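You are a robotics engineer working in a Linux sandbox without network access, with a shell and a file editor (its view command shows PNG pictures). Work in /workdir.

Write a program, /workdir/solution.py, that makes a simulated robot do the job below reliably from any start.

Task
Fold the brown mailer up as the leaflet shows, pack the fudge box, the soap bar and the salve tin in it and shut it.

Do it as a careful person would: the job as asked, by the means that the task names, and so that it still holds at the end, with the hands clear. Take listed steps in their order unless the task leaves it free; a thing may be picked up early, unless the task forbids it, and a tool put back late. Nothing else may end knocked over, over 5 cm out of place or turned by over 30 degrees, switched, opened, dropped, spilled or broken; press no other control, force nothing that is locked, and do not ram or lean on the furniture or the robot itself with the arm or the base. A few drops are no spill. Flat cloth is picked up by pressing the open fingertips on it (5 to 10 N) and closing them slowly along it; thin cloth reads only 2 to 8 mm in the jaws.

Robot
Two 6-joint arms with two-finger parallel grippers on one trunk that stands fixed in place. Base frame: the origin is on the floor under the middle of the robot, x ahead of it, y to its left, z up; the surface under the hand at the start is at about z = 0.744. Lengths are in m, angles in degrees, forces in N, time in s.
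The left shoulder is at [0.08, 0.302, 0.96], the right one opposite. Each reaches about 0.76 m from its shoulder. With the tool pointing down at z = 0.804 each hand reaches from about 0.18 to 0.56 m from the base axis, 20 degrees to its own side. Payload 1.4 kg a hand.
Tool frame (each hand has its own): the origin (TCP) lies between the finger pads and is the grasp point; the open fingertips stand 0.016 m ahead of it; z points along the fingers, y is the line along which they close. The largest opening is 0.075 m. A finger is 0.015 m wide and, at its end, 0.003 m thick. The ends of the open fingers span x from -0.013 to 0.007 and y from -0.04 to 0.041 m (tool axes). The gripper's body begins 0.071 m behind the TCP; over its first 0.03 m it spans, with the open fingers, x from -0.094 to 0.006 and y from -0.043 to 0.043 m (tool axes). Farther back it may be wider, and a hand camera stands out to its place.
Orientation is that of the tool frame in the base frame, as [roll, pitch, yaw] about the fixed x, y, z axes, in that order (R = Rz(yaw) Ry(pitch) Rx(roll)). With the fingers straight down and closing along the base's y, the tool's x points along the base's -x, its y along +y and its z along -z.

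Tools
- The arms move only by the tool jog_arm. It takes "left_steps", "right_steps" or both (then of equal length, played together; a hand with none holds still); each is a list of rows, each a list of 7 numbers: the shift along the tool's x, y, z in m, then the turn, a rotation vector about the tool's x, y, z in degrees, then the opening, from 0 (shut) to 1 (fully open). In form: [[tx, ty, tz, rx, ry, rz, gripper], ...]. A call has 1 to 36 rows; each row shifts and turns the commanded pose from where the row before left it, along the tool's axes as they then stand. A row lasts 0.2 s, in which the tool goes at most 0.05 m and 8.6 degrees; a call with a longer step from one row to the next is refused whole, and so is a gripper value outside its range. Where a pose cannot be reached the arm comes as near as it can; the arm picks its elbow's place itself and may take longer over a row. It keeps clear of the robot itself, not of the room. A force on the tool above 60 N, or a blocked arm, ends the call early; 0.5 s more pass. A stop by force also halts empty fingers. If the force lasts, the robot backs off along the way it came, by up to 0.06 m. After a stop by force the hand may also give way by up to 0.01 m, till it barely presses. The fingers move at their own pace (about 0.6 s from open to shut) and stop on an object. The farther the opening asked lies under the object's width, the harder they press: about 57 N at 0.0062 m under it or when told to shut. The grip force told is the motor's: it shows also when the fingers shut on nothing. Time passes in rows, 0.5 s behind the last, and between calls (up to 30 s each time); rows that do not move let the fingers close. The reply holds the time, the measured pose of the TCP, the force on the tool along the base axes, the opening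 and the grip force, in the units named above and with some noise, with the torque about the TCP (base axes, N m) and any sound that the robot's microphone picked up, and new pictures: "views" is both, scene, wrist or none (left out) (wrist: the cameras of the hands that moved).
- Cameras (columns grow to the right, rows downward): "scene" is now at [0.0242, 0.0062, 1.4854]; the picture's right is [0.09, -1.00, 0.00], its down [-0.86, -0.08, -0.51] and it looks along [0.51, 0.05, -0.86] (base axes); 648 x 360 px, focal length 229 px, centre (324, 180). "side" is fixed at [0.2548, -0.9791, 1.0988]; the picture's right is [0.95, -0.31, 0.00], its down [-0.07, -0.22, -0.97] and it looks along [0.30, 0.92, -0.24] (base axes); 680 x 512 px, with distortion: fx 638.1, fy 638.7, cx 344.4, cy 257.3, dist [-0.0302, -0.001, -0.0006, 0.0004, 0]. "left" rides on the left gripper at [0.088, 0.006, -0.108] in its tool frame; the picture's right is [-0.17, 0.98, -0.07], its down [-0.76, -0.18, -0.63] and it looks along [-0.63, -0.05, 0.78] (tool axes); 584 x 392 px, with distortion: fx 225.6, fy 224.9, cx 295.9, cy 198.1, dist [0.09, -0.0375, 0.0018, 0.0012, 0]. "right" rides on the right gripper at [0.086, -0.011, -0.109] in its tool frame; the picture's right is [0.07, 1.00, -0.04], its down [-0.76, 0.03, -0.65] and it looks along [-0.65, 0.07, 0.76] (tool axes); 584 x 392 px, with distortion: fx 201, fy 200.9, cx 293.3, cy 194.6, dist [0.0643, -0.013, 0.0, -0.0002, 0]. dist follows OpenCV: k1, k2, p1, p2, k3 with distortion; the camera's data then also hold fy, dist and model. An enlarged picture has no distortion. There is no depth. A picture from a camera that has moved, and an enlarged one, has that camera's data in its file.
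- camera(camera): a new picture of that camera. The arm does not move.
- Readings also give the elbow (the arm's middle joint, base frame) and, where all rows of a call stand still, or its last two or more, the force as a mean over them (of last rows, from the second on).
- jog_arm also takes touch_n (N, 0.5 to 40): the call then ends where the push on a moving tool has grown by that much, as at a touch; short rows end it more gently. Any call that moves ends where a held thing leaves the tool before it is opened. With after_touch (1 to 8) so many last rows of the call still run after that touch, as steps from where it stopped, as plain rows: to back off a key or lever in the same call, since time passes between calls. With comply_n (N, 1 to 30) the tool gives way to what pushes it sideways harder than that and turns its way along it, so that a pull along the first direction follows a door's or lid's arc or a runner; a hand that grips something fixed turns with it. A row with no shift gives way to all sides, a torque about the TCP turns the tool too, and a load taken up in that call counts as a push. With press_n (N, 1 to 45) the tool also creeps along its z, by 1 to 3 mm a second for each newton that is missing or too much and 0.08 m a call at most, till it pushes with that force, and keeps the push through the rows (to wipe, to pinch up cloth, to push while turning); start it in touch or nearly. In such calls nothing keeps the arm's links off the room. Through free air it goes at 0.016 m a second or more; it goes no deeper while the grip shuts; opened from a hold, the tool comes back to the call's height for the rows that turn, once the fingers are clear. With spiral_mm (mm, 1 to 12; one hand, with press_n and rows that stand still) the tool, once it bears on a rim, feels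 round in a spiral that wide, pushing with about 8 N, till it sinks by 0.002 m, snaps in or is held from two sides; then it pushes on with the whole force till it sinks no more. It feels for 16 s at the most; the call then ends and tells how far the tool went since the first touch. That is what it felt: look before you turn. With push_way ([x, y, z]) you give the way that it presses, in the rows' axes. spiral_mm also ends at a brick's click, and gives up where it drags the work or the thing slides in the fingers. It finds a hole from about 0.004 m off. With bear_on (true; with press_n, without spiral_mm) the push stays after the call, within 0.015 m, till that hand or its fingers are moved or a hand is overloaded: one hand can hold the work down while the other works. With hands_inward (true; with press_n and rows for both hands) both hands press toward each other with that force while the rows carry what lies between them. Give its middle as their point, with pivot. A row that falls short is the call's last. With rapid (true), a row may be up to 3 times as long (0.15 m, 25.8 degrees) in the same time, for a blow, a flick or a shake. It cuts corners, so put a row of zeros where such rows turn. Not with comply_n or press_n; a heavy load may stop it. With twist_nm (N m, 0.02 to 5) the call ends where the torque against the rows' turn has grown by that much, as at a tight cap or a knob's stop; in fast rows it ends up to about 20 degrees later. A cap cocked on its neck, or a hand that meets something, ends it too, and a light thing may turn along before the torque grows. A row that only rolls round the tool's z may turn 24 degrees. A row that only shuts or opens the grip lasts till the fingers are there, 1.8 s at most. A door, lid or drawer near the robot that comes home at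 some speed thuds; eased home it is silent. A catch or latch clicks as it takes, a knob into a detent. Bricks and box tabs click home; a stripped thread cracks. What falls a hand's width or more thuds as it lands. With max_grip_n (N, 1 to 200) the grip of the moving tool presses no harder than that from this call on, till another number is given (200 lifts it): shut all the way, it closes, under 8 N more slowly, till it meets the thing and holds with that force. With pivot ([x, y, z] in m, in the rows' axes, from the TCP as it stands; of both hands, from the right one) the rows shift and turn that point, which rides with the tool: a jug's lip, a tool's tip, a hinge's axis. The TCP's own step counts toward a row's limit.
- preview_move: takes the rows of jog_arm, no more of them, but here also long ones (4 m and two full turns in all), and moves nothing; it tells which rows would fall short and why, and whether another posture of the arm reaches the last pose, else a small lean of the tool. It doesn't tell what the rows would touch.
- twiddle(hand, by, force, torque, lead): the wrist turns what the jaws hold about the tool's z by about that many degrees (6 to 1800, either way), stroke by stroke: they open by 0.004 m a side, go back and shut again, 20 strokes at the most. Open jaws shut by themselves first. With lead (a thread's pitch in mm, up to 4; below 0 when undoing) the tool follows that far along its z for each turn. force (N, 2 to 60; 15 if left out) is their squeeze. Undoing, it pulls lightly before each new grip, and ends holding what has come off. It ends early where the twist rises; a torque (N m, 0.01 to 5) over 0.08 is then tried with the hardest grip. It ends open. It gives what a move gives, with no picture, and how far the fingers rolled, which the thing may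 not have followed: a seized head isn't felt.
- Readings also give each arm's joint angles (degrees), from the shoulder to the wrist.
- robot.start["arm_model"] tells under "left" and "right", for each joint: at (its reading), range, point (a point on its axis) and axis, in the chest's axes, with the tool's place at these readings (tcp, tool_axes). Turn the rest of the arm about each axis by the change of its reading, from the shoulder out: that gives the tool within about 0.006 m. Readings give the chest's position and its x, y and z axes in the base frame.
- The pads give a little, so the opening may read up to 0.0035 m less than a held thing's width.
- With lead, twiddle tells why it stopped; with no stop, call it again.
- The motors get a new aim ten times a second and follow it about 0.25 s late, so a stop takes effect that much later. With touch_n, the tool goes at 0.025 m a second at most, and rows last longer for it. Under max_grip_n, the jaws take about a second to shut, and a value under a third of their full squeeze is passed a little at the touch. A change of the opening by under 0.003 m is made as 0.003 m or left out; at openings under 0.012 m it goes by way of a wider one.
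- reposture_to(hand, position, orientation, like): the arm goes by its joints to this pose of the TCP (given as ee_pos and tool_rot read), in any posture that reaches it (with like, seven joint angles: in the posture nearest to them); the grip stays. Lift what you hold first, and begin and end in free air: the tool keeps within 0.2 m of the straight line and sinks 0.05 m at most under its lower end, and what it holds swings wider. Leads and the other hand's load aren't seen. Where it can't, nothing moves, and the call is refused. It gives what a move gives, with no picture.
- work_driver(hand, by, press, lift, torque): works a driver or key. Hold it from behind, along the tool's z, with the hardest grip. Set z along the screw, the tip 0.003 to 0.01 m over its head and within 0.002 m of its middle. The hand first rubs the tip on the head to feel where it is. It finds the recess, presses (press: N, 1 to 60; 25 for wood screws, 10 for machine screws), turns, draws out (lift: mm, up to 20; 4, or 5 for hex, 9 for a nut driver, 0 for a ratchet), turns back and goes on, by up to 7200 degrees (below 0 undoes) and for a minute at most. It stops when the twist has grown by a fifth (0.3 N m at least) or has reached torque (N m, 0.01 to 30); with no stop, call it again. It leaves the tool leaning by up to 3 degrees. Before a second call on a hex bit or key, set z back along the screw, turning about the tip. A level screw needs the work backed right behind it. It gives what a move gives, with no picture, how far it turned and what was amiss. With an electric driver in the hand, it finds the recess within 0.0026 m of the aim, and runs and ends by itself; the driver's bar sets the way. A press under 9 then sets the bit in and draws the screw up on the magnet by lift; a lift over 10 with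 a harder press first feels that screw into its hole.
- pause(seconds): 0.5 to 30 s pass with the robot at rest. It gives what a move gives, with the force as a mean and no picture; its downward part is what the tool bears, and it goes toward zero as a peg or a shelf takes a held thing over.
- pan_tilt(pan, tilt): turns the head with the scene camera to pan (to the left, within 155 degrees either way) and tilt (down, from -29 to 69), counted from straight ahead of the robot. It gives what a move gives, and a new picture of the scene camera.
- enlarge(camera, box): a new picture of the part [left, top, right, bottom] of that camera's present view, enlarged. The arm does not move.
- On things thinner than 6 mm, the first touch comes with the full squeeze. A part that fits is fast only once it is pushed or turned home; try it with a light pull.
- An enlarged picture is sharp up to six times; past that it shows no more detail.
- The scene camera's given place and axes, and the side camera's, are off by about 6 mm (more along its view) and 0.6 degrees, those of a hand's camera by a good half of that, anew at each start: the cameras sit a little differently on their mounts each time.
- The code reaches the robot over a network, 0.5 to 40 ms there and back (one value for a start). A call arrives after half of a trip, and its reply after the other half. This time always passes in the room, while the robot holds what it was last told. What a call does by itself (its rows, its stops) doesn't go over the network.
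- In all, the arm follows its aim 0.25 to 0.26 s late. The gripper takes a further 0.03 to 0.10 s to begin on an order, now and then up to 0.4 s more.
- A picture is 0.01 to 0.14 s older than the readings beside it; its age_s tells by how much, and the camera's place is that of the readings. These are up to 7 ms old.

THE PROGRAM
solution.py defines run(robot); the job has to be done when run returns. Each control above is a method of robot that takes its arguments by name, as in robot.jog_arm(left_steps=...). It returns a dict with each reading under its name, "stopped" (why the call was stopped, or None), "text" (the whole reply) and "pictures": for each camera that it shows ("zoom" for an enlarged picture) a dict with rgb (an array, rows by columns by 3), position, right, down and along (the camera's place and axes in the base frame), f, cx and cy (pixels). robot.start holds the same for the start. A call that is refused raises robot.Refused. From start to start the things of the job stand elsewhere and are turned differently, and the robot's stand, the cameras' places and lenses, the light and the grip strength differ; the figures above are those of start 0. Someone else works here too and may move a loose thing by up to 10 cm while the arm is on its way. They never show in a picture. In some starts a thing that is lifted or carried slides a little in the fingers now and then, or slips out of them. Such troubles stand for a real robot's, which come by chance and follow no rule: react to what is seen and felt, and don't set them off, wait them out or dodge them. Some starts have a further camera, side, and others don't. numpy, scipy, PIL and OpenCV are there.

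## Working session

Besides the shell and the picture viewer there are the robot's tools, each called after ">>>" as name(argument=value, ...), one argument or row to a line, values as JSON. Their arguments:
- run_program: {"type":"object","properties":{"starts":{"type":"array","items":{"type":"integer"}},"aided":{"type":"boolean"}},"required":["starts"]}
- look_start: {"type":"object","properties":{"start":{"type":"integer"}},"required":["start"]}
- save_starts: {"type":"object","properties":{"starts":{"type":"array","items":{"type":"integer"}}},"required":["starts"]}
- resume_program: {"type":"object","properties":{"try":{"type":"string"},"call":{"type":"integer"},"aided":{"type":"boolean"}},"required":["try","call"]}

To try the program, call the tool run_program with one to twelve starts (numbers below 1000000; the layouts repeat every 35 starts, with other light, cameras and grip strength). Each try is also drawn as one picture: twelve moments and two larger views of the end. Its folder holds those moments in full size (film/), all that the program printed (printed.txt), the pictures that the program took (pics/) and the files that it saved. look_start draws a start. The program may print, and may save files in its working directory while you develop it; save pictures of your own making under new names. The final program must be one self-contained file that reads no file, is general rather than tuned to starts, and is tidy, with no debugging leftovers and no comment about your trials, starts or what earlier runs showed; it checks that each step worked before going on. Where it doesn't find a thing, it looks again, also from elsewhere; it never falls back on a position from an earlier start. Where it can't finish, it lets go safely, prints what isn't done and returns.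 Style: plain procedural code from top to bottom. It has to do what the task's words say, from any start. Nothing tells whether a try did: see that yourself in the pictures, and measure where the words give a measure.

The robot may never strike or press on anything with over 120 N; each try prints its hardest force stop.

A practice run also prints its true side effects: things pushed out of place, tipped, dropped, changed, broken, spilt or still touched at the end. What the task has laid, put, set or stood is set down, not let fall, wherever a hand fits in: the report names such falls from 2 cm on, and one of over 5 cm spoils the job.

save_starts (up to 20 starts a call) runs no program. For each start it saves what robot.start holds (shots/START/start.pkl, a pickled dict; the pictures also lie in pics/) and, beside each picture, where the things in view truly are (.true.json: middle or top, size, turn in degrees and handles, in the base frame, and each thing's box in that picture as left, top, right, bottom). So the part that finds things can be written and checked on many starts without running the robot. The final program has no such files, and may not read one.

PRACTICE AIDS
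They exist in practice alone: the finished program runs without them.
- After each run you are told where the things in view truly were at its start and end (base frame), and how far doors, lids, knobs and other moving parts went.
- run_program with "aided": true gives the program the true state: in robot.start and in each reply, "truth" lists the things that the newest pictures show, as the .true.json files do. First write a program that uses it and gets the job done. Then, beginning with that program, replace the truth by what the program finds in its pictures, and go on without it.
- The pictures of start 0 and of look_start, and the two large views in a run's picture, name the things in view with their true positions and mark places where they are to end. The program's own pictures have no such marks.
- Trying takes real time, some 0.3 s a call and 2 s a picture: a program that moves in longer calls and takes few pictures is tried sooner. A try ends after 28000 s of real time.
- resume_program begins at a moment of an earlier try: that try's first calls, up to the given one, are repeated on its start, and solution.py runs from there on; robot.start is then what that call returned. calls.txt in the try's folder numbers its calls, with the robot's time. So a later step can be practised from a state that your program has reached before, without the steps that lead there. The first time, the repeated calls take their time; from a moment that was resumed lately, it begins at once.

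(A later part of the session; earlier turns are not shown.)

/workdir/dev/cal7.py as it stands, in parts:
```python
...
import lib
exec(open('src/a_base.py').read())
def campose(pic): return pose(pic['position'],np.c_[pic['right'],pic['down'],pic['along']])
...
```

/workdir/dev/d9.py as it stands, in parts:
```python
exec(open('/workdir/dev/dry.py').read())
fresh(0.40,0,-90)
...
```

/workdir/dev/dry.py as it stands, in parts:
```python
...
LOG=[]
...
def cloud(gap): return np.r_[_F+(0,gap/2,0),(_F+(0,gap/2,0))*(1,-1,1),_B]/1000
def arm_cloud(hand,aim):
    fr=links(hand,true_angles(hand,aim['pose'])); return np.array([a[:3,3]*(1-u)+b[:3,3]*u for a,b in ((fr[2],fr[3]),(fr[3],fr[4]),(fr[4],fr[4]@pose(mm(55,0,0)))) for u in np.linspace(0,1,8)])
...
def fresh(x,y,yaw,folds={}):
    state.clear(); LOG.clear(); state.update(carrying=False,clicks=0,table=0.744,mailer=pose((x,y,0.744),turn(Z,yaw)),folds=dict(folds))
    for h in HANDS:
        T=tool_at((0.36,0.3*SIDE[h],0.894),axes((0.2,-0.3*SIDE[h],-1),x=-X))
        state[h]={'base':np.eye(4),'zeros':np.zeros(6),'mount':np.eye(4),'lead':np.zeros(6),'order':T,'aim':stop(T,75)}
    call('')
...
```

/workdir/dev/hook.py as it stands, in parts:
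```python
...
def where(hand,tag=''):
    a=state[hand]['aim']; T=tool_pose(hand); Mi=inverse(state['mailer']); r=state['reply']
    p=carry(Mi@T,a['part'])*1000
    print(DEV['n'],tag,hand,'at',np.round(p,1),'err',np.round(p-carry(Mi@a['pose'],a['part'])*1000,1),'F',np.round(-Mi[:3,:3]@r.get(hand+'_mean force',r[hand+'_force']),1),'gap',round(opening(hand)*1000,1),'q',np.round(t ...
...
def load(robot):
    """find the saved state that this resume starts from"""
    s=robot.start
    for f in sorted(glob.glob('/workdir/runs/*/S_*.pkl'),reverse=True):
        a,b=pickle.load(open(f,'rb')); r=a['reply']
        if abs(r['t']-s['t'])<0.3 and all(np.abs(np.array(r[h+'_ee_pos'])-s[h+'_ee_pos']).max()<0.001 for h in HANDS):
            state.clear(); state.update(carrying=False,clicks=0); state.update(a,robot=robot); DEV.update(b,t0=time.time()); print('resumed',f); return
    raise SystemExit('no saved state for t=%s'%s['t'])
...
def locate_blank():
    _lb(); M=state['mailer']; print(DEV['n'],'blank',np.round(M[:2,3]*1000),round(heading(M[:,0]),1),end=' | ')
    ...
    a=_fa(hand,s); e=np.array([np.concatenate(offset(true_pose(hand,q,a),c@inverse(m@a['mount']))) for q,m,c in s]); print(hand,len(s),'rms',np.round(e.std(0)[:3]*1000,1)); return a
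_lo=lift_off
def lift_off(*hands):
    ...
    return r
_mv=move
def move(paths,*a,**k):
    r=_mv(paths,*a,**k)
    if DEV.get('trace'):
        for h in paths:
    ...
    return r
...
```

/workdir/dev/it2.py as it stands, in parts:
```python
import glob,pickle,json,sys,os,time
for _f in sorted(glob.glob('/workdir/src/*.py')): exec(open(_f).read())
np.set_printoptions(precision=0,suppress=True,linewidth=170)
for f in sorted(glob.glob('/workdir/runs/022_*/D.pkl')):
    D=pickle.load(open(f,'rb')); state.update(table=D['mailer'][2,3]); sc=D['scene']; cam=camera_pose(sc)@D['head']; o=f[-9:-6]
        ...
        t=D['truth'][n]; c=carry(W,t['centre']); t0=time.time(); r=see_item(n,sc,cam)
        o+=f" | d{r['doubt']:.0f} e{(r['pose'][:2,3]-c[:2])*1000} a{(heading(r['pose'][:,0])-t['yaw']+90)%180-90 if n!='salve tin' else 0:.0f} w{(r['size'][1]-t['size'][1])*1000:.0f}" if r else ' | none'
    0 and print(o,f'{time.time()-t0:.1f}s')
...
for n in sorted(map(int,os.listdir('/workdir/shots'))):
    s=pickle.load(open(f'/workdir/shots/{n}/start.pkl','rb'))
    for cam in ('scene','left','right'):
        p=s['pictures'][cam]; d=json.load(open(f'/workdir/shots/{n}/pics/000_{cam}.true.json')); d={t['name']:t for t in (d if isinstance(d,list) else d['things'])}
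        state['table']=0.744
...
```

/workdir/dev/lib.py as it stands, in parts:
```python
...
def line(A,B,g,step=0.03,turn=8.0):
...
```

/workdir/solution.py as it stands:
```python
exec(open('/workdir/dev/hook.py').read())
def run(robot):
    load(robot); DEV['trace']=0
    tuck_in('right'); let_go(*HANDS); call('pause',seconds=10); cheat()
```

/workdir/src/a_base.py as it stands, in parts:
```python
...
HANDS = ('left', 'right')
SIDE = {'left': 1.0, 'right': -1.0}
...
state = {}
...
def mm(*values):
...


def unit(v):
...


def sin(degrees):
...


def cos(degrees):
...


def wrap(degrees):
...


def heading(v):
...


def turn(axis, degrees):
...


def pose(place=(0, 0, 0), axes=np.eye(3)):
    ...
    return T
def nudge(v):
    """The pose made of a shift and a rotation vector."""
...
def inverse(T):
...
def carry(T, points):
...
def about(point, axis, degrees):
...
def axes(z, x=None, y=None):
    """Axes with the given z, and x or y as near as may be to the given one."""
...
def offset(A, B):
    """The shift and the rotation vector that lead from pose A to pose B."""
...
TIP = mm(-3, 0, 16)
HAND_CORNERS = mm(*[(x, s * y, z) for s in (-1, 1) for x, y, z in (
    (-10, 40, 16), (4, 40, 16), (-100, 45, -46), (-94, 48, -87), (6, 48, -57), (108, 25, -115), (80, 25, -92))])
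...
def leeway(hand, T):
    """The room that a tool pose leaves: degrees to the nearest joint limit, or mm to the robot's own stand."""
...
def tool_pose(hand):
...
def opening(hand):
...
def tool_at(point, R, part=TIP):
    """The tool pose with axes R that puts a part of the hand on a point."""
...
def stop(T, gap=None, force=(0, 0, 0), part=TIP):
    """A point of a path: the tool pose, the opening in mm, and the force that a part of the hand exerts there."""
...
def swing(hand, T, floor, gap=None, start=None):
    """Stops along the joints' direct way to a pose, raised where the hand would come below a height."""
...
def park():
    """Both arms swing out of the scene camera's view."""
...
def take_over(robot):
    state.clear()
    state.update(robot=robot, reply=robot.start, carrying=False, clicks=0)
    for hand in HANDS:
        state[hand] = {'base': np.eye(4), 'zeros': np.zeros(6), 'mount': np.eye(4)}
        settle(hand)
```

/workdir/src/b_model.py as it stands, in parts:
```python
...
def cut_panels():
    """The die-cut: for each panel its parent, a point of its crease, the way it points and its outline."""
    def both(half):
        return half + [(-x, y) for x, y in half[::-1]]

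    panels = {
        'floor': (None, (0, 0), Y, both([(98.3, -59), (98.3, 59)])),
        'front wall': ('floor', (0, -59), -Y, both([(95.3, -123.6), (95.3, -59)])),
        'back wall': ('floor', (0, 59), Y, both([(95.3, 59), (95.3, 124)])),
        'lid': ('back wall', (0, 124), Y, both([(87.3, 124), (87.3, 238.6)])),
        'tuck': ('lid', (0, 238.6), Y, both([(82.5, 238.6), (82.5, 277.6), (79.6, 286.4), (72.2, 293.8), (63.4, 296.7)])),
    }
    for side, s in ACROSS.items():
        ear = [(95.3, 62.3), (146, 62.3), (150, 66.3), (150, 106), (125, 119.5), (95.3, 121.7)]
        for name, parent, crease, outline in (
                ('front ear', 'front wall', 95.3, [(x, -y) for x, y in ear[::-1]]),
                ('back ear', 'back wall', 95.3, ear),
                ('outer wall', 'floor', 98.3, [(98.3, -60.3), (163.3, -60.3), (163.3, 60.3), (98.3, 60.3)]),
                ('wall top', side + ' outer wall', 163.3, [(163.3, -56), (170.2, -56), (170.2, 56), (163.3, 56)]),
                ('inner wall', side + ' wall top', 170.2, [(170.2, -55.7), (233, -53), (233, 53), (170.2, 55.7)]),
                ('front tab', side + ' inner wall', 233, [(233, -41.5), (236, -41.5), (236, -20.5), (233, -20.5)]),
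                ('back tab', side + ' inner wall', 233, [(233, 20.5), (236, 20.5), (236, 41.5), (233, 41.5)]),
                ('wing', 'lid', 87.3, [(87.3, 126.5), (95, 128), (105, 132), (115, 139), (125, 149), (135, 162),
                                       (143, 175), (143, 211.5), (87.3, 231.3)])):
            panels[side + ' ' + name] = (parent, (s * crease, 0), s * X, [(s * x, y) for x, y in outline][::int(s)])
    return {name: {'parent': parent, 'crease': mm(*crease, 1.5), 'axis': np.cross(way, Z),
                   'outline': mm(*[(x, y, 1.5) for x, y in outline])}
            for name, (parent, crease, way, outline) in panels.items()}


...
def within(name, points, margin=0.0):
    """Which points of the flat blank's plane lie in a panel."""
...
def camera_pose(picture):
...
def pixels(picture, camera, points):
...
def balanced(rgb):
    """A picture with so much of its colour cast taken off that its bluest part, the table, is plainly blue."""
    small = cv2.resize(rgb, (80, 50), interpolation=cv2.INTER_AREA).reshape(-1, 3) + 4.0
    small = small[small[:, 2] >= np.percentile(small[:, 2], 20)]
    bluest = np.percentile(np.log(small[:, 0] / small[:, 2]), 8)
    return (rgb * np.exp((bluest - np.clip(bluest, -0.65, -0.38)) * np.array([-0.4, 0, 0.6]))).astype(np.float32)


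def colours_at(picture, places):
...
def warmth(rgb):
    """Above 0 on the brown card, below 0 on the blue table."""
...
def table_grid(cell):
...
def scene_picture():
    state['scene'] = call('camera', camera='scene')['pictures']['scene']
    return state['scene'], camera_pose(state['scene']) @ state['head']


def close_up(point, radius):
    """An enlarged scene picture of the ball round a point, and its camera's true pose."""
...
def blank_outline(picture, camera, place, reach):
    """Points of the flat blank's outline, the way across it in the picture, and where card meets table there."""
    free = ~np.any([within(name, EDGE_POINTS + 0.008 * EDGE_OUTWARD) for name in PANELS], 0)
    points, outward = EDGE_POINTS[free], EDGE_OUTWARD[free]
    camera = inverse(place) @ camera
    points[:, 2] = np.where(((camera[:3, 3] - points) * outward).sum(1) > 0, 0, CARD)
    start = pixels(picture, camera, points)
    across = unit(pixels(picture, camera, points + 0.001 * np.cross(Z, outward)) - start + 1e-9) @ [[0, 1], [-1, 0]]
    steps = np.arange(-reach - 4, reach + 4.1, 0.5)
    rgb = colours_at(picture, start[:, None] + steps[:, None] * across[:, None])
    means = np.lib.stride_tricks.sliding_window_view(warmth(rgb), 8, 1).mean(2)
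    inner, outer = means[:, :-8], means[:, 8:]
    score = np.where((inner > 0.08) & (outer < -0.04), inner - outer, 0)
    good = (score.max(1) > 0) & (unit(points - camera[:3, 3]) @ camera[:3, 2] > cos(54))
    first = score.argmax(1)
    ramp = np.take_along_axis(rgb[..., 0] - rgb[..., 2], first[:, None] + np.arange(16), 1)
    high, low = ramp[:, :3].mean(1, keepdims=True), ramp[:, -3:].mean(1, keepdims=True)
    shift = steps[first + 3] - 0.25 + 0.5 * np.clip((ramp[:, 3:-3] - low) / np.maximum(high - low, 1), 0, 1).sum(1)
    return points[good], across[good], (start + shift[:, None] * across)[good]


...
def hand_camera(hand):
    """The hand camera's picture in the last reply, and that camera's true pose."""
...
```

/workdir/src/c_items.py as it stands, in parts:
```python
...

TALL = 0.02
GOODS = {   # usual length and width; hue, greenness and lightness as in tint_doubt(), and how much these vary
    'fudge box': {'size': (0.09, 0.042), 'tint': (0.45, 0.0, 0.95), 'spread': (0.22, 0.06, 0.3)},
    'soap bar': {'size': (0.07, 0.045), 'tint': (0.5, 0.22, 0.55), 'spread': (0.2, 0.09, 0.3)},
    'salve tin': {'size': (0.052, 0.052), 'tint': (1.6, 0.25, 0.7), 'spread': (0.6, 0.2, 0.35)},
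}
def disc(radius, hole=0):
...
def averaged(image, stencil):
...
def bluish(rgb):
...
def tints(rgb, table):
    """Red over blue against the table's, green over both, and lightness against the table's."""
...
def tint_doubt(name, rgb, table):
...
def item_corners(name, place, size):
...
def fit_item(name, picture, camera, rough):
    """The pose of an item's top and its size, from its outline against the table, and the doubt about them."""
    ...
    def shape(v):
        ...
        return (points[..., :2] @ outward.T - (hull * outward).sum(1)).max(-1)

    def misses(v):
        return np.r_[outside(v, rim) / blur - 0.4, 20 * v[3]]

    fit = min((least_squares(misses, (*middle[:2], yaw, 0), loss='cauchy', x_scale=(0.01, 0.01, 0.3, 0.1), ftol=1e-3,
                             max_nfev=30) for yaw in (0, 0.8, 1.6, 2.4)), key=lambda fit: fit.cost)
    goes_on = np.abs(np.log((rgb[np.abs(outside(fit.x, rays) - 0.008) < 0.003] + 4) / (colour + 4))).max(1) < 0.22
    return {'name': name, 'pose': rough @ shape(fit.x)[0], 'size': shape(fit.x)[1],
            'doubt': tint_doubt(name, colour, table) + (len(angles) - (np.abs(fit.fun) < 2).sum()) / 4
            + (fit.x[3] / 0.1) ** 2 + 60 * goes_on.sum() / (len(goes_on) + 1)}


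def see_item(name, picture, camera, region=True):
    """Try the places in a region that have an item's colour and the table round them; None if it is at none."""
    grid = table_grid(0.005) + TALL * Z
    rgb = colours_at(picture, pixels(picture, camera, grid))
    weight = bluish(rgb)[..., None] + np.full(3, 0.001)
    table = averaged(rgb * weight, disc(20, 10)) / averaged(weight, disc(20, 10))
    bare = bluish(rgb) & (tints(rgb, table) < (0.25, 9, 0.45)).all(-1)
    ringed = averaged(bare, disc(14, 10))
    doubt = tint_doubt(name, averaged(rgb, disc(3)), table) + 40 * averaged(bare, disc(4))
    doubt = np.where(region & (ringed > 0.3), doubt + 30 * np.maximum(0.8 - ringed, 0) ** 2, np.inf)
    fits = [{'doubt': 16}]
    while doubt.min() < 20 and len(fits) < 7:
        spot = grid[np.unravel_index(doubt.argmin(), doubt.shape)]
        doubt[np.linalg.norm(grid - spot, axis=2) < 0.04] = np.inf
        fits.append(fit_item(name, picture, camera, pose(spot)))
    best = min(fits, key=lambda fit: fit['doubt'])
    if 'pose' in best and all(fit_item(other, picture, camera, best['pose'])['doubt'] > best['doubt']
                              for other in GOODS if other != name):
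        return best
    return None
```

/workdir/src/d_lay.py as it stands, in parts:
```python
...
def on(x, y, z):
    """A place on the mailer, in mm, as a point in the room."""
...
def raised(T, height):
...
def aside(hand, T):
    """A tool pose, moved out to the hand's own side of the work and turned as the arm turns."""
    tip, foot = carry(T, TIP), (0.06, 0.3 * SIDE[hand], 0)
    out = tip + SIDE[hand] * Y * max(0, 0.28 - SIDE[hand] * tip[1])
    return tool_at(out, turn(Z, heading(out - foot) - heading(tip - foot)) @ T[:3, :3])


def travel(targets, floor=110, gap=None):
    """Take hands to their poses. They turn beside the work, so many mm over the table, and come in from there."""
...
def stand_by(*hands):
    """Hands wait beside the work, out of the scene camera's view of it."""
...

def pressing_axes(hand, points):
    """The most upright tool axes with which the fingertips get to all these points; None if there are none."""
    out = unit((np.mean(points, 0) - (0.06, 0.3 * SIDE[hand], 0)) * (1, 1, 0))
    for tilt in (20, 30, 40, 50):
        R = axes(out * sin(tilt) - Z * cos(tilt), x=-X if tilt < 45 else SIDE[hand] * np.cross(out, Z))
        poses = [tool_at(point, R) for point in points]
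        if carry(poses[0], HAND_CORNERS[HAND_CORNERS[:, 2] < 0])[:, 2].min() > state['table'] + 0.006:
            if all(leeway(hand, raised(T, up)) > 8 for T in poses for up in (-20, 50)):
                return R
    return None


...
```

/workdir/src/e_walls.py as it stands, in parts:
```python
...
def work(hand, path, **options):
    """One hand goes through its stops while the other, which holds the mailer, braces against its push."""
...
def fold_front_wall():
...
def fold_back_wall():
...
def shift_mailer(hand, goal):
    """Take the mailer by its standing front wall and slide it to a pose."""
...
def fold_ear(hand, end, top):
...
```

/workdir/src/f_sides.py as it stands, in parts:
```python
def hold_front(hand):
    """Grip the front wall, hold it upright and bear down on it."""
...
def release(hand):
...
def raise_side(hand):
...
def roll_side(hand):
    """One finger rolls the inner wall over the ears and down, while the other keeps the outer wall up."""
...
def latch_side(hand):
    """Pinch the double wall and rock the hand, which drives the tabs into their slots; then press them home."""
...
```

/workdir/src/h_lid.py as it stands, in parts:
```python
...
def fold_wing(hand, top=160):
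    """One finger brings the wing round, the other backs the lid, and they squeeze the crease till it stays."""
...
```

View /workdir/pics/m.png

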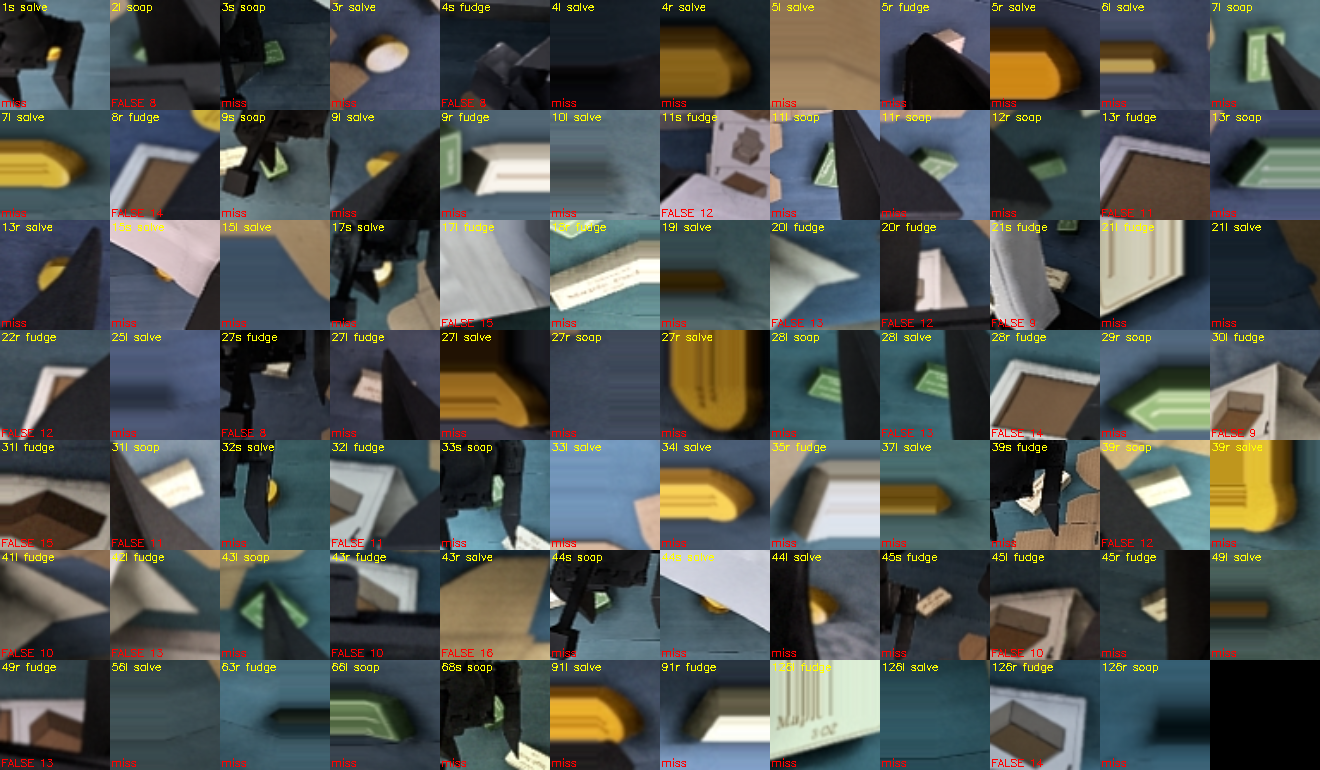

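```bash
cd /workdir && sed -i 's/np.clip(bluest, -0.65, -0.38)/np.clip(bluest, -0.55, -0.36)/; s/(inner > 0.08) & (outer < -0.04)/(inner > 0.05) \& (outer < -0.05)/' src/b_model.py && cat > dev/it3.py <<'EOF'
import glob,pickle,json,sys,os,time
for _f in sorted(glob.glob('/workdir/src/*.py')): exec(open(_f).read().replace("    return {'name': name, 'pose': rough @ shape","    print(name,colour,table,tints(colour,table),(np.abs(fit.fun)<2).sum(),fit.x[3].round(2),goes_on.mean().round(2),rough[:2,3])\n    return {'name': name, 'pose': rough @ shape"))
np.set_printoptions(precision=2,suppress=True,linewidth=170)
for n,cam,k in ((45,'scene','fudge box'),(45,'left','fudge box'),(3,'right','salve tin')):
    s=pickle.load(open(f'/workdir/shots/{n}/start.pkl','rb')); p=s['pictures'][cam]; d=json.load(open(f'/workdir/shots/{n}/pics/000_{cam}.true.json')); d={t['name']:t for t in (d if isinstance(d,list) else d['things'])}
    state['table']=0.744; C=camera_pose(p); b=d[k]['box']; g=table_grid(0.004)+TALL*Z; px=pixels(p,C,g); i=np.unravel_index(np.linalg.norm(px-((b[0]+b[2])/2,(b[1]+b[3])/2),axis=2).argmin(),g.shape[:2])
    print(n,[fit_item(o,p,C,pose(g[i]))['doubt'] for o in GOODS])
EOF
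python3 dev/it3.py
```

```text
fudge box [167.5  152.05 135.51] [30.51 41.   53.55] [ 0.72 -0.01  1.24] 54 0.3 0.0 [0.63 0.1 ]
soap bar [167.5  152.05 135.51] [30.51 41.   53.55] [ 0.72 -0.01  1.24] 45 0.28 0.0 [0.63 0.1 ]
salve tin [167.5  152.05 135.51] [30.51 41.   53.55] [ 0.72 -0.01  1.24] 26 0.3 0.17 [0.63 0.1 ]
45 [np.float64(16.270842592389563), np.float64(28.055433507927678), np.float64(36.778559920627856)]
fudge box [206.87 182.06 154.96] [41.43 52.88 60.85] [ 0.64 -0.01  1.19] 66 0.28 0.0 [0.68 0.08]
soap bar [206.87 182.06 154.96] [41.43 52.88 60.85] [ 0.64 -0.01  1.19] 49 0.23 0.1 [0.68 0.08]
salve tin [206.87 182.06 154.96] [41.43 52.88 60.85] [ 0.64 -0.01  1.19] 22 0.19 0.26 [0.68 0.08]
45 [np.float64(10.903023106509522), np.float64(28.252627766750322), np.float64(37.84682346261779)]
fudge box [218.57 202.93 196.6 ] [ 68.46  76.58 101.75] [ 0.48 -0.03  0.94] 39 -0.06 0.0 [0.44 0.3 ]
soap bar [218.57 202.93 196.6 ] [ 68.46  76.58 101.75] [ 0.48 -0.03  0.94] 42 -0.2 0.0 [0.44 0.3 ]
salve tin [218.57 202.93 196.6 ] [ 68.46  76.58 101.75] [ 0.48 -0.03  0.94] 49 0.08 0.0 [0.44 0.3 ]
3 [np.float64(8.920988002385252), np.float64(21.222441142462703), np.float64(12.391121436075881)]
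```

```bash
cd /workdir && cat > dev/d10.py <<'EOF'
exec(open('/workdir/dev/dry.py').read())
fresh(0.38,-0.02,-28); F=state['folds']
def tag(t): state['tag']=t
def require(*a): pass
tag('fw'); fold_front_wall(); F['front wall']=90; tag('bw'); fold_back_wall(); F['back wall']=90
tag('shift'); shift_mailer('right',pose((0.40,0,0.744),turn(Z,-90))); stand_by(*HANDS)
for h in HANDS:
    tag('ear'+h); hold_front(OTHER[h]); fold_ear(h,'front',142); fold_ear(h,'back',152); tag('side'+h); raise_side(h); roll_side(h); latch_side(h); tag('wing'); F['lid']=0; fold_wing(h); release(OTHER[h])
im=np.full((500,900,3),255,np.uint8); P=lambda p:np.c_[450-p[:,1]*500,500-p[:,0]*500].astype(int)
for lim,col in ((0.30,(220,220,220)),(0.15,(255,200,150)),(0.032,(0,0,255))):
  for h,a,*_ in LOG[::2]:
    p=np.r_[carry(a['pose'],cloud(a['gap'])[::3]),arm_cloud(h,a)]; p=P(p[p[:,2]<0.744+lim]); p=p[(p>=0).all(1)&(p<(900,500)).all(1)]; im[p[:,1],p[:,0]]=col
for x in range(0,10): cv2.line(im,(0,500-50*x),(900,500-50*x),(0,160,0)); cv2.putText(im,str(x/10),(0,500-50*x),0,0.4,0)
for y in range(-8,9): cv2.line(im,(450-50*y,0),(450-50*y,500),(0,160,0)); cv2.putText(im,str(y/10),(450-50*y,12),0,0.4,0)
cv2.circle(im,tuple(P(np.array([[0.408,0.033]]))[0].tolist()),132,(0,0,0))
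cv2.imwrite('/workdir/pics/m.png',im)
EOF
python3 dev/d10.py; grep -l shift_mailer runs/05[5-8]*/solution.py | tail -1 | xargs cat
```

```text
exec(open('/workdir/dev/hook.py').read())
def run(robot):
    load(robot); cheat()
    fold_back_wall(); cheat(); side((0,0,60),0.2); mark('back')
    if state['folds']['back wall']<60: return
    shift_mailer('right',pose((0.40,0,state['table']),turn(Z,-90))); stand_by('right'); cheat(); mark('B')
    for h in ('left',):
        hold_floor(OTHER[h],10)
        for e in ('back','front'):
            fold_ear(h,e,140); some(h,'t wall','k wall'); side((0,0,60),0.2)
        stand_by(h); cheat(); side((0,0,60),0.2,'scene'); mark('ears')
```

View /workdir/pics/m.png

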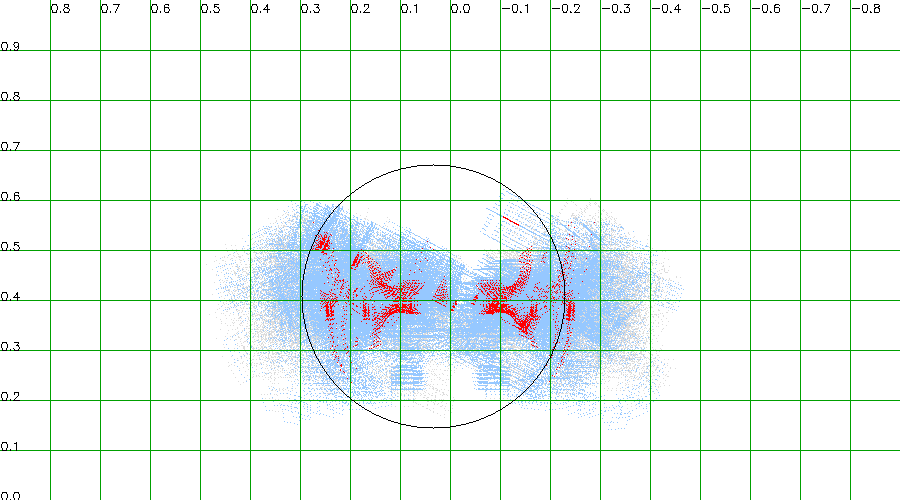

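```bash
cd /workdir && python3 - <<'EOF'
s=open('src/c_items.py').read()
i=s.index("def see_item"); 
s=s[:i]+'''def see_item(name, picture, camera, region, enlarge=False):
    """Try the places in a region that have an item's colour and the table round them; None if it is at none."""
    grid = table_grid(CELL) + TALL * Z
    rgb = colours_at(picture, pixels(picture, camera, grid))
    weight = bluish(rgb)[..., None] + np.full(3, 0.001)
    table = averaged(rgb * weight, disc(20, 10)) / averaged(weight, disc(20, 10))
    bare = bluish(rgb) & (tints(rgb, table) < (0.25, 9, 0.45)).all(-1)
    ringed = averaged(bare, disc(14, 10))
    doubt = tint_doubt(name, averaged(rgb, disc(3)), table) + 40 * averaged(bare, disc(4))
    doubt = np.where(region & (ringed > 0.3), doubt + 30 * np.maximum(0.8 - ringed, 0) ** 2, np.inf)
    best = {'doubt': 13}
    for _ in range(6):
        if doubt.min() > 20 or best['doubt'] < 5:
            break
        spot = grid[np.unravel_index(doubt.argmin(), doubt.shape)]
        doubt[np.linalg.norm(grid - spot, axis=2) < 0.04] = np.inf
        view = close_up(spot, 0.11) if enlarge else (picture, camera)
        fit = min((fit_item(kind, *view, pose(spot)) for kind in GOODS), key=lambda fit: fit['doubt'])
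        if fit['doubt'] < best['doubt'] and fit['name'] == name:
            best = fit
    return best if 'pose' in best else None


def distance_to(point):
    return np.linalg.norm(table_grid(CELL)[..., :2] - point[:2], axis=2)


def look_up(chart, points):
    """The values of a chart of the table at points."""
    cells = np.clip(np.round((np.asarray(points)[..., :2] + (0, 0.9)) / CELL).astype(int), 0, np.array(state[chart].shape) - 1)
    return state[chart][cells[..., 0], cells[..., 1]]


def chart_table():
    """Chart how far inside the table's edge each place lies, and how far from the leaflet and the wall."""
    picture, camera = scene_picture()
    grid = table_grid(CELL)
    rgb = cv2.blur(colours_at(picture, pixels(picture, camera, grid)), (3, 3))
    blank = np.any([within(name, carry(inverse(state['mailer']), grid), 0.012) for name in PANELS], 0)
    usual = np.median(rgb[(distance_to(on(0, 60, 0)) < 0.3) & bluish(rgb)], 0)
    blue = ((warmth(rgb) < 0.45 * warmth(usual)) & (rgb[..., 2] > 0.3 * usual[2])).astype(np.uint8)
    _, parts, sizes, _ = cv2.connectedComponentsWithStats(cv2.morphologyEx(blue, cv2.MORPH_OPEN, disc(4)))
    blue = ((parts > 0) & (sizes[parts, cv2.CC_STAT_AREA] > 1500)).astype(np.uint8)
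    top = cv2.fillConvexPoly(0 * blue, cv2.convexHull(cv2.findNonZero(blue)), 1)
    blocked = ((blue == 0) & ~blank & (top.cumsum(0) > 16)).astype(np.uint8)
    parts = cv2.connectedComponents(cv2.morphologyEx(blocked, cv2.MORPH_OPEN, disc(3)))[1]
    blocked = (parts > 0) & np.isin(parts, parts[-1])
    state.update(inside=CELL * cv2.distanceTransform(top, cv2.DIST_L2, 5),
                 room=CELL * cv2.distanceTransform((~blocked).astype(np.uint8), cv2.DIST_L2, 5))


def find_item(name):
    """Look for an item with the scene camera, and if it isn't seen, with the hands' cameras."""
    region = cv2.dilate(state['inside'], disc(14)) > 0
    park()
    item = see_item(name, *scene_picture(), region, enlarge=True)
    for hand, x, y in [(hand, x, y) for hand in HANDS for x, y in ((0.33, 0.45), (0.33, 0.2), (0.48, 0.3))]:
        if item is None:
            T = tool_at((x, SIDE[hand] * y, state['table'] + 0.2), axes((2.5 * (x - 0.33), 0, -1), x=-X))
            move({hand: swing(hand, T, state['table'] + 0.18)}, speed=0.35, spin=80, wait=0.4, views='wrist')
            item = see_item(name, *hand_camera(hand), region & (state['room'] > 0))
            park()
    require(item is not None, f'the {name} cannot be found')
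    state['goods'][name] = item
'''
s=s.replace("TALL = 0.02\n","CELL = 0.005\nTALL = 0.02\n")
open('src/c_items.py','w').write(s)
s=open('src/a_base.py').read()
s=s.replace("carrying=False, clicks=0)","carrying=False, clicks=0, goods={})")
open('src/a_base.py','w').write(s)
s=open('src/d_lay.py').read()
s=s[:s.index("def pressing_axes")]
s=s.replace("    out = tip + SIDE[hand] * Y * max(0, 0.28 - SIDE[hand] * tip[1])\n","    out = np.array([min(tip[0], 0.42), SIDE[hand] * max(0.28, SIDE[hand] * tip[1]), tip[2]])\n")
s+='''def can_go(hand, T, margin=6):
    """Whether the arm gets to a tool pose, and the hand keeps off the leaflet there, which leans back."""
    corners = carry(T, HAND_CORNERS)
    corners[:, 0] -= 0.3 * (corners[:, 2] - state['table'])
    return look_up('room', corners).min() > 0.012 and leeway(hand, T) > margin


def grip_pose(place, pitch, roll=0):
    """The tool pose that grips an item across its width, the fingers pitched toward its x."""
    R = place[:3, :3] @ turn(X, roll) @ axes((sin(pitch), 0, -cos(pitch)), x=-X)
    return tool_at(carry(place, mm(0, 0, -6.5)), R, TIP - mm(0, 0, 8))


def choose_grip(name, place, pitches):
    """The best hand, turn of the item's pose, pitch and roll for gripping it there; None if it is out of reach."""
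    others = [item_corners(other, item['pose'], item['size']) for other, item in state['goods'].items() if other != name]
    turns = range(0, 360, 20) if name == 'salve tin' else (0, 180, 12, -12, 168, 192)
    hand, options = 'left' if place[1, 3] > 0 else 'right', []
    for yaw, pitch, roll in [(yaw, pitch, roll) for yaw in turns for pitch in pitches for roll in (0, 10, -10)]:
        T = grip_pose(place @ pose(axes=turn(Z, yaw)), pitch, roll)
        if can_go(hand, T, 5) and can_go(hand, raised(T, 60), 5):
            fingers = carry(T, mm(*[(x, y, z) for y in (-42, 42) for x, z in ((4, -5), (-3, 16), (-25, 0))]))
            crowded = sum(cv2.pointPolygonTest(cv2.convexHull(np.float32(corners[:, :2])), tuple(point[:2]), True) > -0.004
                          for corners in others for point in fingers)
            askew = (roll != 0) + (name != 'salve tin' and yaw % 180 != 0)
            options.append((20 * crowded + 25 * askew + abs(pitch - 15) / 4 - min(leeway(hand, T), 30), yaw, pitch, roll))
    return (hand, *min(options)[1:]) if options else None


def fly(hand, T, gap=None, **options):
    """Take a hand over the table to a pose beside the mailer."""
    return move({hand: swing(hand, T, state['table'] + 0.055, gap)}, speed=0.25, spin=70, **options)


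def pick_up(name, pitches):
    """Grip an item and raise it. Returns the hand, the item's pose and the grip's; None if that didn't work."""
    for _ in range(4):
        place = state['goods'][name]['pose']
        choice = choose_grip(name, place, pitches)
        if choice is None:
            return None
        hand, yaw, pitch, roll = choice
        place = place @ pose(axes=turn(Z, yaw))
        fly(hand, raised(grip_pose(place, pitch, roll), 55), 75, wait=0.6, views='wrist')
        item = see_item(name, *hand_camera(hand), distance_to(place[:, 3]) < 0.15)
        if item is None:
            return None
        state['goods'][name] = item
        turned = wrap(2 * heading(place[:3, :3].T @ item['pose'][:3, 0])) / 2 * (name != 'salve tin')
        if np.linalg.norm(offset(place, item['pose'])[0]) < 0.02 and abs(turned) < 12:
            break
    else:
        return None
    place = pose(item['pose'][:3, 3], turn(Z, turned + wrap(2 * yaw) / 2 * (name != 'salve tin')) @ place[:3, :3])
    grip = grip_pose(place, pitch, roll)
    move({hand: [stop(raised(grip, 40), min(75, 1000 * item['size'][1] + 22)), stop(raised(grip, 8)), stop(grip)]}, speed=0.1)
    move({hand: [stop(grip, 0)]}, wait=1.4, max_grip_n=10)
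    width = opening(hand)
    state['carrying'] = abs(width - item['size'][1]) < 0.008
    if state['carrying'] and move({hand: [stop(raised(grip, 10)), stop(raised(grip, 40))]}, speed=0.08):
        if abs(opening(hand) - width) < 0.003:
            item['size'] = item['size'] * (width + 0.001) / item['size'][1]
            return hand, place, grip
    open_and_rise(hand, 75)
    return None


def open_and_rise(hand, gap, height=60):
    state['carrying'] = False
    T = state[hand]['aim']['pose']
    move({hand: [stop(T, gap)] * 4 + [stop(raised(T, 10)), stop(raised(T, height))]}, speed=0.12, max_grip_n=200)


def set_down(hand, T, height=60):
    """Lower what the hand carries till it stands, and let go. False if it slipped out before."""
    held = move({hand: [stop(raised(T, up)) for up in (14, 8, 4, 1, -2)]}, speed=0.1)
    open_and_rise(hand, 1000 * opening(hand) + 9, height)
    return held


HUB = np.array([0.408, 0.033])     # where the middle of the blank lies while it is turned
ANY_PITCH, PACKING_PITCH = (0, 15, 32, 45), (32,)


def free_places(name, side):
    """Poses on the table, near ones first, where an item is out of the way and easy to take again."""
    grid = table_grid(CELL) + TALL * Z
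    gaps = [state['inside'] - 0.07, state['room'] - 0.13, distance_to(HUB) - 0.41, distance_to(on(0, 60, 0)) - 0.32,
            grid[..., 0] - 0.3, 0.52 - grid[..., 0], side * grid[..., 1]]
    gaps += [2 * (distance_to(item['pose'][:, 3]) - 0.13) for other, item in state['goods'].items() if other != name]
    cost = distance_to(state['goods'][name]['pose'][:, 3]) - 8 * np.minimum(gaps, 0).sum(0)
    spots = grid[::4, ::4].reshape(-1, 3)[cost[::4, ::4].argsort(None)[:12]]
    return [pose(spot, turn(Z, yaw)) for spot in spots for yaw in (0, 20, -20, 40, -40, 60, -60, 90, -90)]


def put_aside(name):
    """Move an item to where it is out of the way and can be gripped as the packing needs."""
    taken = pick_up(name, ANY_PITCH)
    if taken is not None:
        hand, place, grip = taken
        for spot in free_places(name, SIDE[hand]) + [pose(place[:3, 3])]:
            goal = spot @ pose(axes=place[:3, :3])
            T = goal @ inverse(place) @ grip
            if can_go(hand, T) and can_go(hand, raised(T, 60)) and any(
                    can_go(hand, grip_pose(goal @ pose(axes=turn(Z, yaw)), PACKING_PITCH[0]), 15) for yaw in (0, 180)):
                break
        if fly(hand, raised(T, 40)):
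            set_down(hand, T)
        else:
            open_and_rise(hand, 75)
    find_item(name)


def clear_table():
    """Find the goods, and move those aside that lie where the mailer is folded."""
    for name in GOODS:
        find_item(name)
    for name in sorted(GOODS, key=lambda name: -abs(state['goods'][name]['pose'][1, 3])):
        for _ in range(4):
            if np.linalg.norm(state['goods'][name]['pose'][:2, 3] - HUB) < 0.365:
                put_aside(name)


MIDDLE = mm(0, 60, 0)      # the flat blank's centre of friction
SPREAD = 0.125             # how far from there the friction acts, in the mean


def edge_pushes():
    """Pushes on the blank's straight edges: the fingertip's place, the edge's outward direction, the push's way."""
    roomy = ~np.any([within(name, EDGE_POINTS + 0.016 * EDGE_OUTWARD, 0.012) for name in PANELS], 0)
    straight = np.all([np.any([within(name, EDGE_POINTS + s * np.cross(Z, EDGE_OUTWARD), 0.002) for name in PANELS], 0)
                       for s in (-0.013, 0.013)], 0)
    return [((EDGE_POINTS[i] + 0.004 * EDGE_OUTWARD[i]) * (1, 1, 0), EDGE_OUTWARD[i], turn(Z, slant) @ -EDGE_OUTWARD[i])
            for i in np.flatnonzero(roomy & straight)[::2] for slant in (-18, 0, 18)]


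def pushed(point, push, far):
    """How the blank moves, in its own frame, when a fingertip pushes a point of it so far."""
    rate = np.cross(point - MIDDLE, push)[2] / SPREAD ** 2 + 1e-6
    pivot = MIDDLE + np.cross(Z, push) / rate
    return about(pivot, Z, np.degrees(np.sign(rate) * far / np.linalg.norm(point - pivot)))


def pushing_poses(track):
    """A hand and its tool poses that take the shut fingertips along a track on the table; None if none does."""
    for hand in sorted(HANDS, key=lambda hand: -SIDE[hand] * np.mean(track, 0)[1]):
        outs = (np.array(track) - (0.06, 0.3 * SIDE[hand], 0)) * (1, 1, 0)
        tilts = np.interp(np.linalg.norm(outs, axis=1), (0.4, 0.62), (5, 40))
        poses = [tool_at(point, axes(out * sin(tilt) - Z * cos(tilt), x=SIDE[hand] * np.cross(out, Z)))
                 for point, out, tilt in zip(track, unit(outs), tilts)]
        if all(SIDE[hand] * T[1, 3] > -0.03 and can_go(hand, T, 8) for T in poses + [raised(poses[0], 60)]):
            return hand, poses
    return None


def plan_push(goal):
    """The push that brings the blank nearest to a pose, as a hand and its tool poses; None if none helps."""
    def cost(place):
        far = np.linalg.norm(carry(place, MIDDLE) - carry(goal, MIDDLE))
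        return np.hypot(far + 5 * far ** 2, 0.005 * wrap(heading(place[:, 0]) - heading(goal[:, 0]))) + 5 * far ** 2

    def safety(place):
        outline = carry(place, EDGE_POINTS[::3])
        return min(look_up('room', outline).min() - 0.025, look_up('inside', carry(place, MIDDLE)) - 0.08,
                   outline[:, 0].min() - 0.15, 0)

    start = state['mailer']
    options = [(cost(start @ pushed(point, push, far)) + 0.1 * far, point, outward, push, far)
               for point, outward, push in edge_pushes() for far in (0.012, 0.022, 0.035, 0.05, 0.07, 0.1, 0.13, 0.17, 0.21)]
    for after, point, outward, push, far in sorted(options, key=lambda option: option[0]):
        if after > cost(start):
            break
        places = [start @ pushed(point, push, u) for u in np.linspace(0, far, 2 + int(far / 0.03))]
        track = np.array([carry(start, point + 0.012 * outward)] + [carry(place, point) for place in places])
        apart = min(np.linalg.norm(track - item['pose'][:3, 3], axis=1).min() for item in state['goods'].values())
        if apart > 0.08 and look_up('inside', track).min() > 0.015 and min(map(safety, places)) > safety(start) - 0.004:
            found = pushing_poses(track)
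            if found is not None:
                state['expected'] = places[-1]
                return found
    return None


def push_blank(hand, poses):
    """Shut fingertips land on the table beside the blank, and slide along their poses."""
    ways = unit(np.gradient([carry(T, TIP) for T in poses], axis=0))
    travel({hand: raised(poses[0], 55)}, floor=55, gap=0)
    move({hand: [stop(raised(poses[0], up)) for up in (14, 6, 1, -3, -5)]
          + [stop(raised(T, -1), force=1.8 * ahead - 2.5 * Z) for T, ahead in zip(poses[1:], ways[1:])]}, speed=0.1)
    aim = state[hand]['aim']
    if np.linalg.norm(lag(hand)[:2]) > 0.004:
        move({hand: [dict(aim, pose=pose(lag(hand) * (1, 1, 0)) @ aim['pose'])]}, speed=0.05)
    back = pose(-0.005 * ways[-1]) @ tool_pose(hand)
    move({hand: [stop(back, force=-1.5 * Z), stop(raised(back, 5)), stop(raised(back, 70))]}, speed=0.15)
    stand_by(hand)


def lay_square():
    """Push the flat blank, stroke by stroke, to where its front and back walls are folded."""
    goal = pose((*HUB, state['table']), turn(Z, -28)) @ pose(-MIDDLE)
    for stroke in range(24):
        locate_blank()
        shift, spin = offset(state['mailer'] @ pose(MIDDLE), goal @ pose(MIDDLE))
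        miss = max(np.linalg.norm(shift) / 0.01, abs(np.degrees(spin[2])) / 3)
        plan = plan_push(goal) if miss > 1 + stroke / 24 else None
        if plan is None:
            break
        push_blank(*plan)
    require(miss < 2.5, 'the flat mailer cannot be laid square')
'''
open('src/d_lay.py','w').write(s)
s=open('dev/hook.py').read()
i=s.index("_lo=lift_off"); j=s.index("_mv=move")
s=s[:i]+s[j:]
s=s.replace("state.update(carrying=False,clicks=0)","state.update(carrying=False,clicks=0,goods={})")
open('dev/hook.py','w').write(s)
EOF
cat > dev/lay3.py <<'EOF'
exec(open('/workdir/dev/dry.py').read())
import pickle,time
g=np.stack(np.meshgrid(np.arange(-.25,.25,.002),np.arange(-.15,.32,.002),[0]),-1).reshape(-1,3); g=g[np.any([within(n,g) for n in PANELS],0)]; print(g.mean(0),np.linalg.norm(g-g.mean(0),axis=1).mean(),len(edge_pushes()))
ims=[]
for f in sorted(glob.glob('/workdir/runs/022_*/D.pkl')):
    D=pickle.load(open(f,'rb')); fresh(0.4,0,0); state.update(table=D['mailer'][2,3],mailer=D['mailer'],goods={}); sc=D['scene']; cam=camera_pose(sc)@D['head']
    scene_picture=lambda:(sc,cam); chart_table()
    for n in GOODS: state['goods'][n]=see_item(n,sc,cam,cv2.dilate(state['inside'],disc(14))>0)
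    im=colours_at(sc,pixels(sc,cam,table_grid(CELL))).clip(0,255).astype(np.uint8); im[(state['inside']>0)&(state['inside']<0.006)]=(255,255,0); im[(state['room']>0)&(state['room']<0.006)]=(255,0,0)
    P=lambda p:np.round((np.array(p)[...,1::-1]+(0.9,0))/CELL).astype(int)
    for n in sorted(GOODS,key=lambda name:-abs(state['goods'][name]['pose'][1,3])):
        it=state['goods'][n]
        if np.linalg.norm(it['pose'][:2,3]-HUB)<0.365:
            q=free_places(n,np.sign(it['pose'][1,3]))[0]; cv2.arrowedLine(im,tuple(P(it['pose'][:3,3]).tolist()),tuple(P(q[:3,3]).tolist()),(0,255,255)); it['pose']=q
    goal=pose((*HUB,state['table']),turn(Z,-28))@pose(-MIDDLE); o=f[-9:-6]; t0=time.time(); rng=np.random.default_rng(0)
    for k in range(20):
        sh,sp=offset(state['mailer']@pose(MIDDLE),goal@pose(MIDDLE)); o+=f' ({np.linalg.norm(sh)*1000:.0f},{np.degrees(sp[2]):.0f})'
        if np.linalg.norm(sh)<0.01 and abs(sp[2])<0.052: break
        p=plan_push(goal)
        if p is None: o+=' STUCK'; break
        cv2.polylines(im,[P([T[:3,3] for T in p[1]])],False,(0,255,0) if p[0]=='left' else (255,0,255)); state['mailer']=state['expected']@nudge(rng.normal(size=6)*(0.004,0.004,0,0,0,0.03))
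    print(o,f'{(time.time()-t0)/max(k,1):.1f}s'); ims.append(im[::-1,::-1])
ims+=[ims[0]*0]*(-len(ims)%4)
cv2.imwrite('/workdir/pics/m.png',np.vstack([np.hstack(ims[i:i+4]) for i in range(0,len(ims),4)])[...,::-1])
EOF
python3 dev/lay3.py
```

```text
[-0.    0.06  0.  ] 0.14101016119614934 270
t14 (26,14) (4,0) 0.2s
t16 (65,130) (87,93) (92,59) (45,30) (8,5) (2,-0) 0.2s
t21 (50,-8) (6,-4) (4,-0) 0.2s
t22 (66,-87) (47,-57) (24,-24) (13,2) (6,-0) 0.2s
t27 (76,57) (21,17) (38,6) (22,-1) (13,-1) STUCK 0.2s
t28 (299,-176) (113,-157) (14,-120) (56,-78) (51,-41) (35,-13) (9,-1) 0.2s
t33 (113,141) (24,100) (40,55) (58,27) (32,16) (4,0) 0.2s
t34 (134,86) (53,44) (22,3) (6,1) 0.2s
rt5 (152,-172) (35,-148) (66,-105) (35,-60) (22,-28) (17,-3) (10,-1) (9,-3) (6,-3) 0.2s
rt7 (70,-34) (2,-1) 0.2s
```

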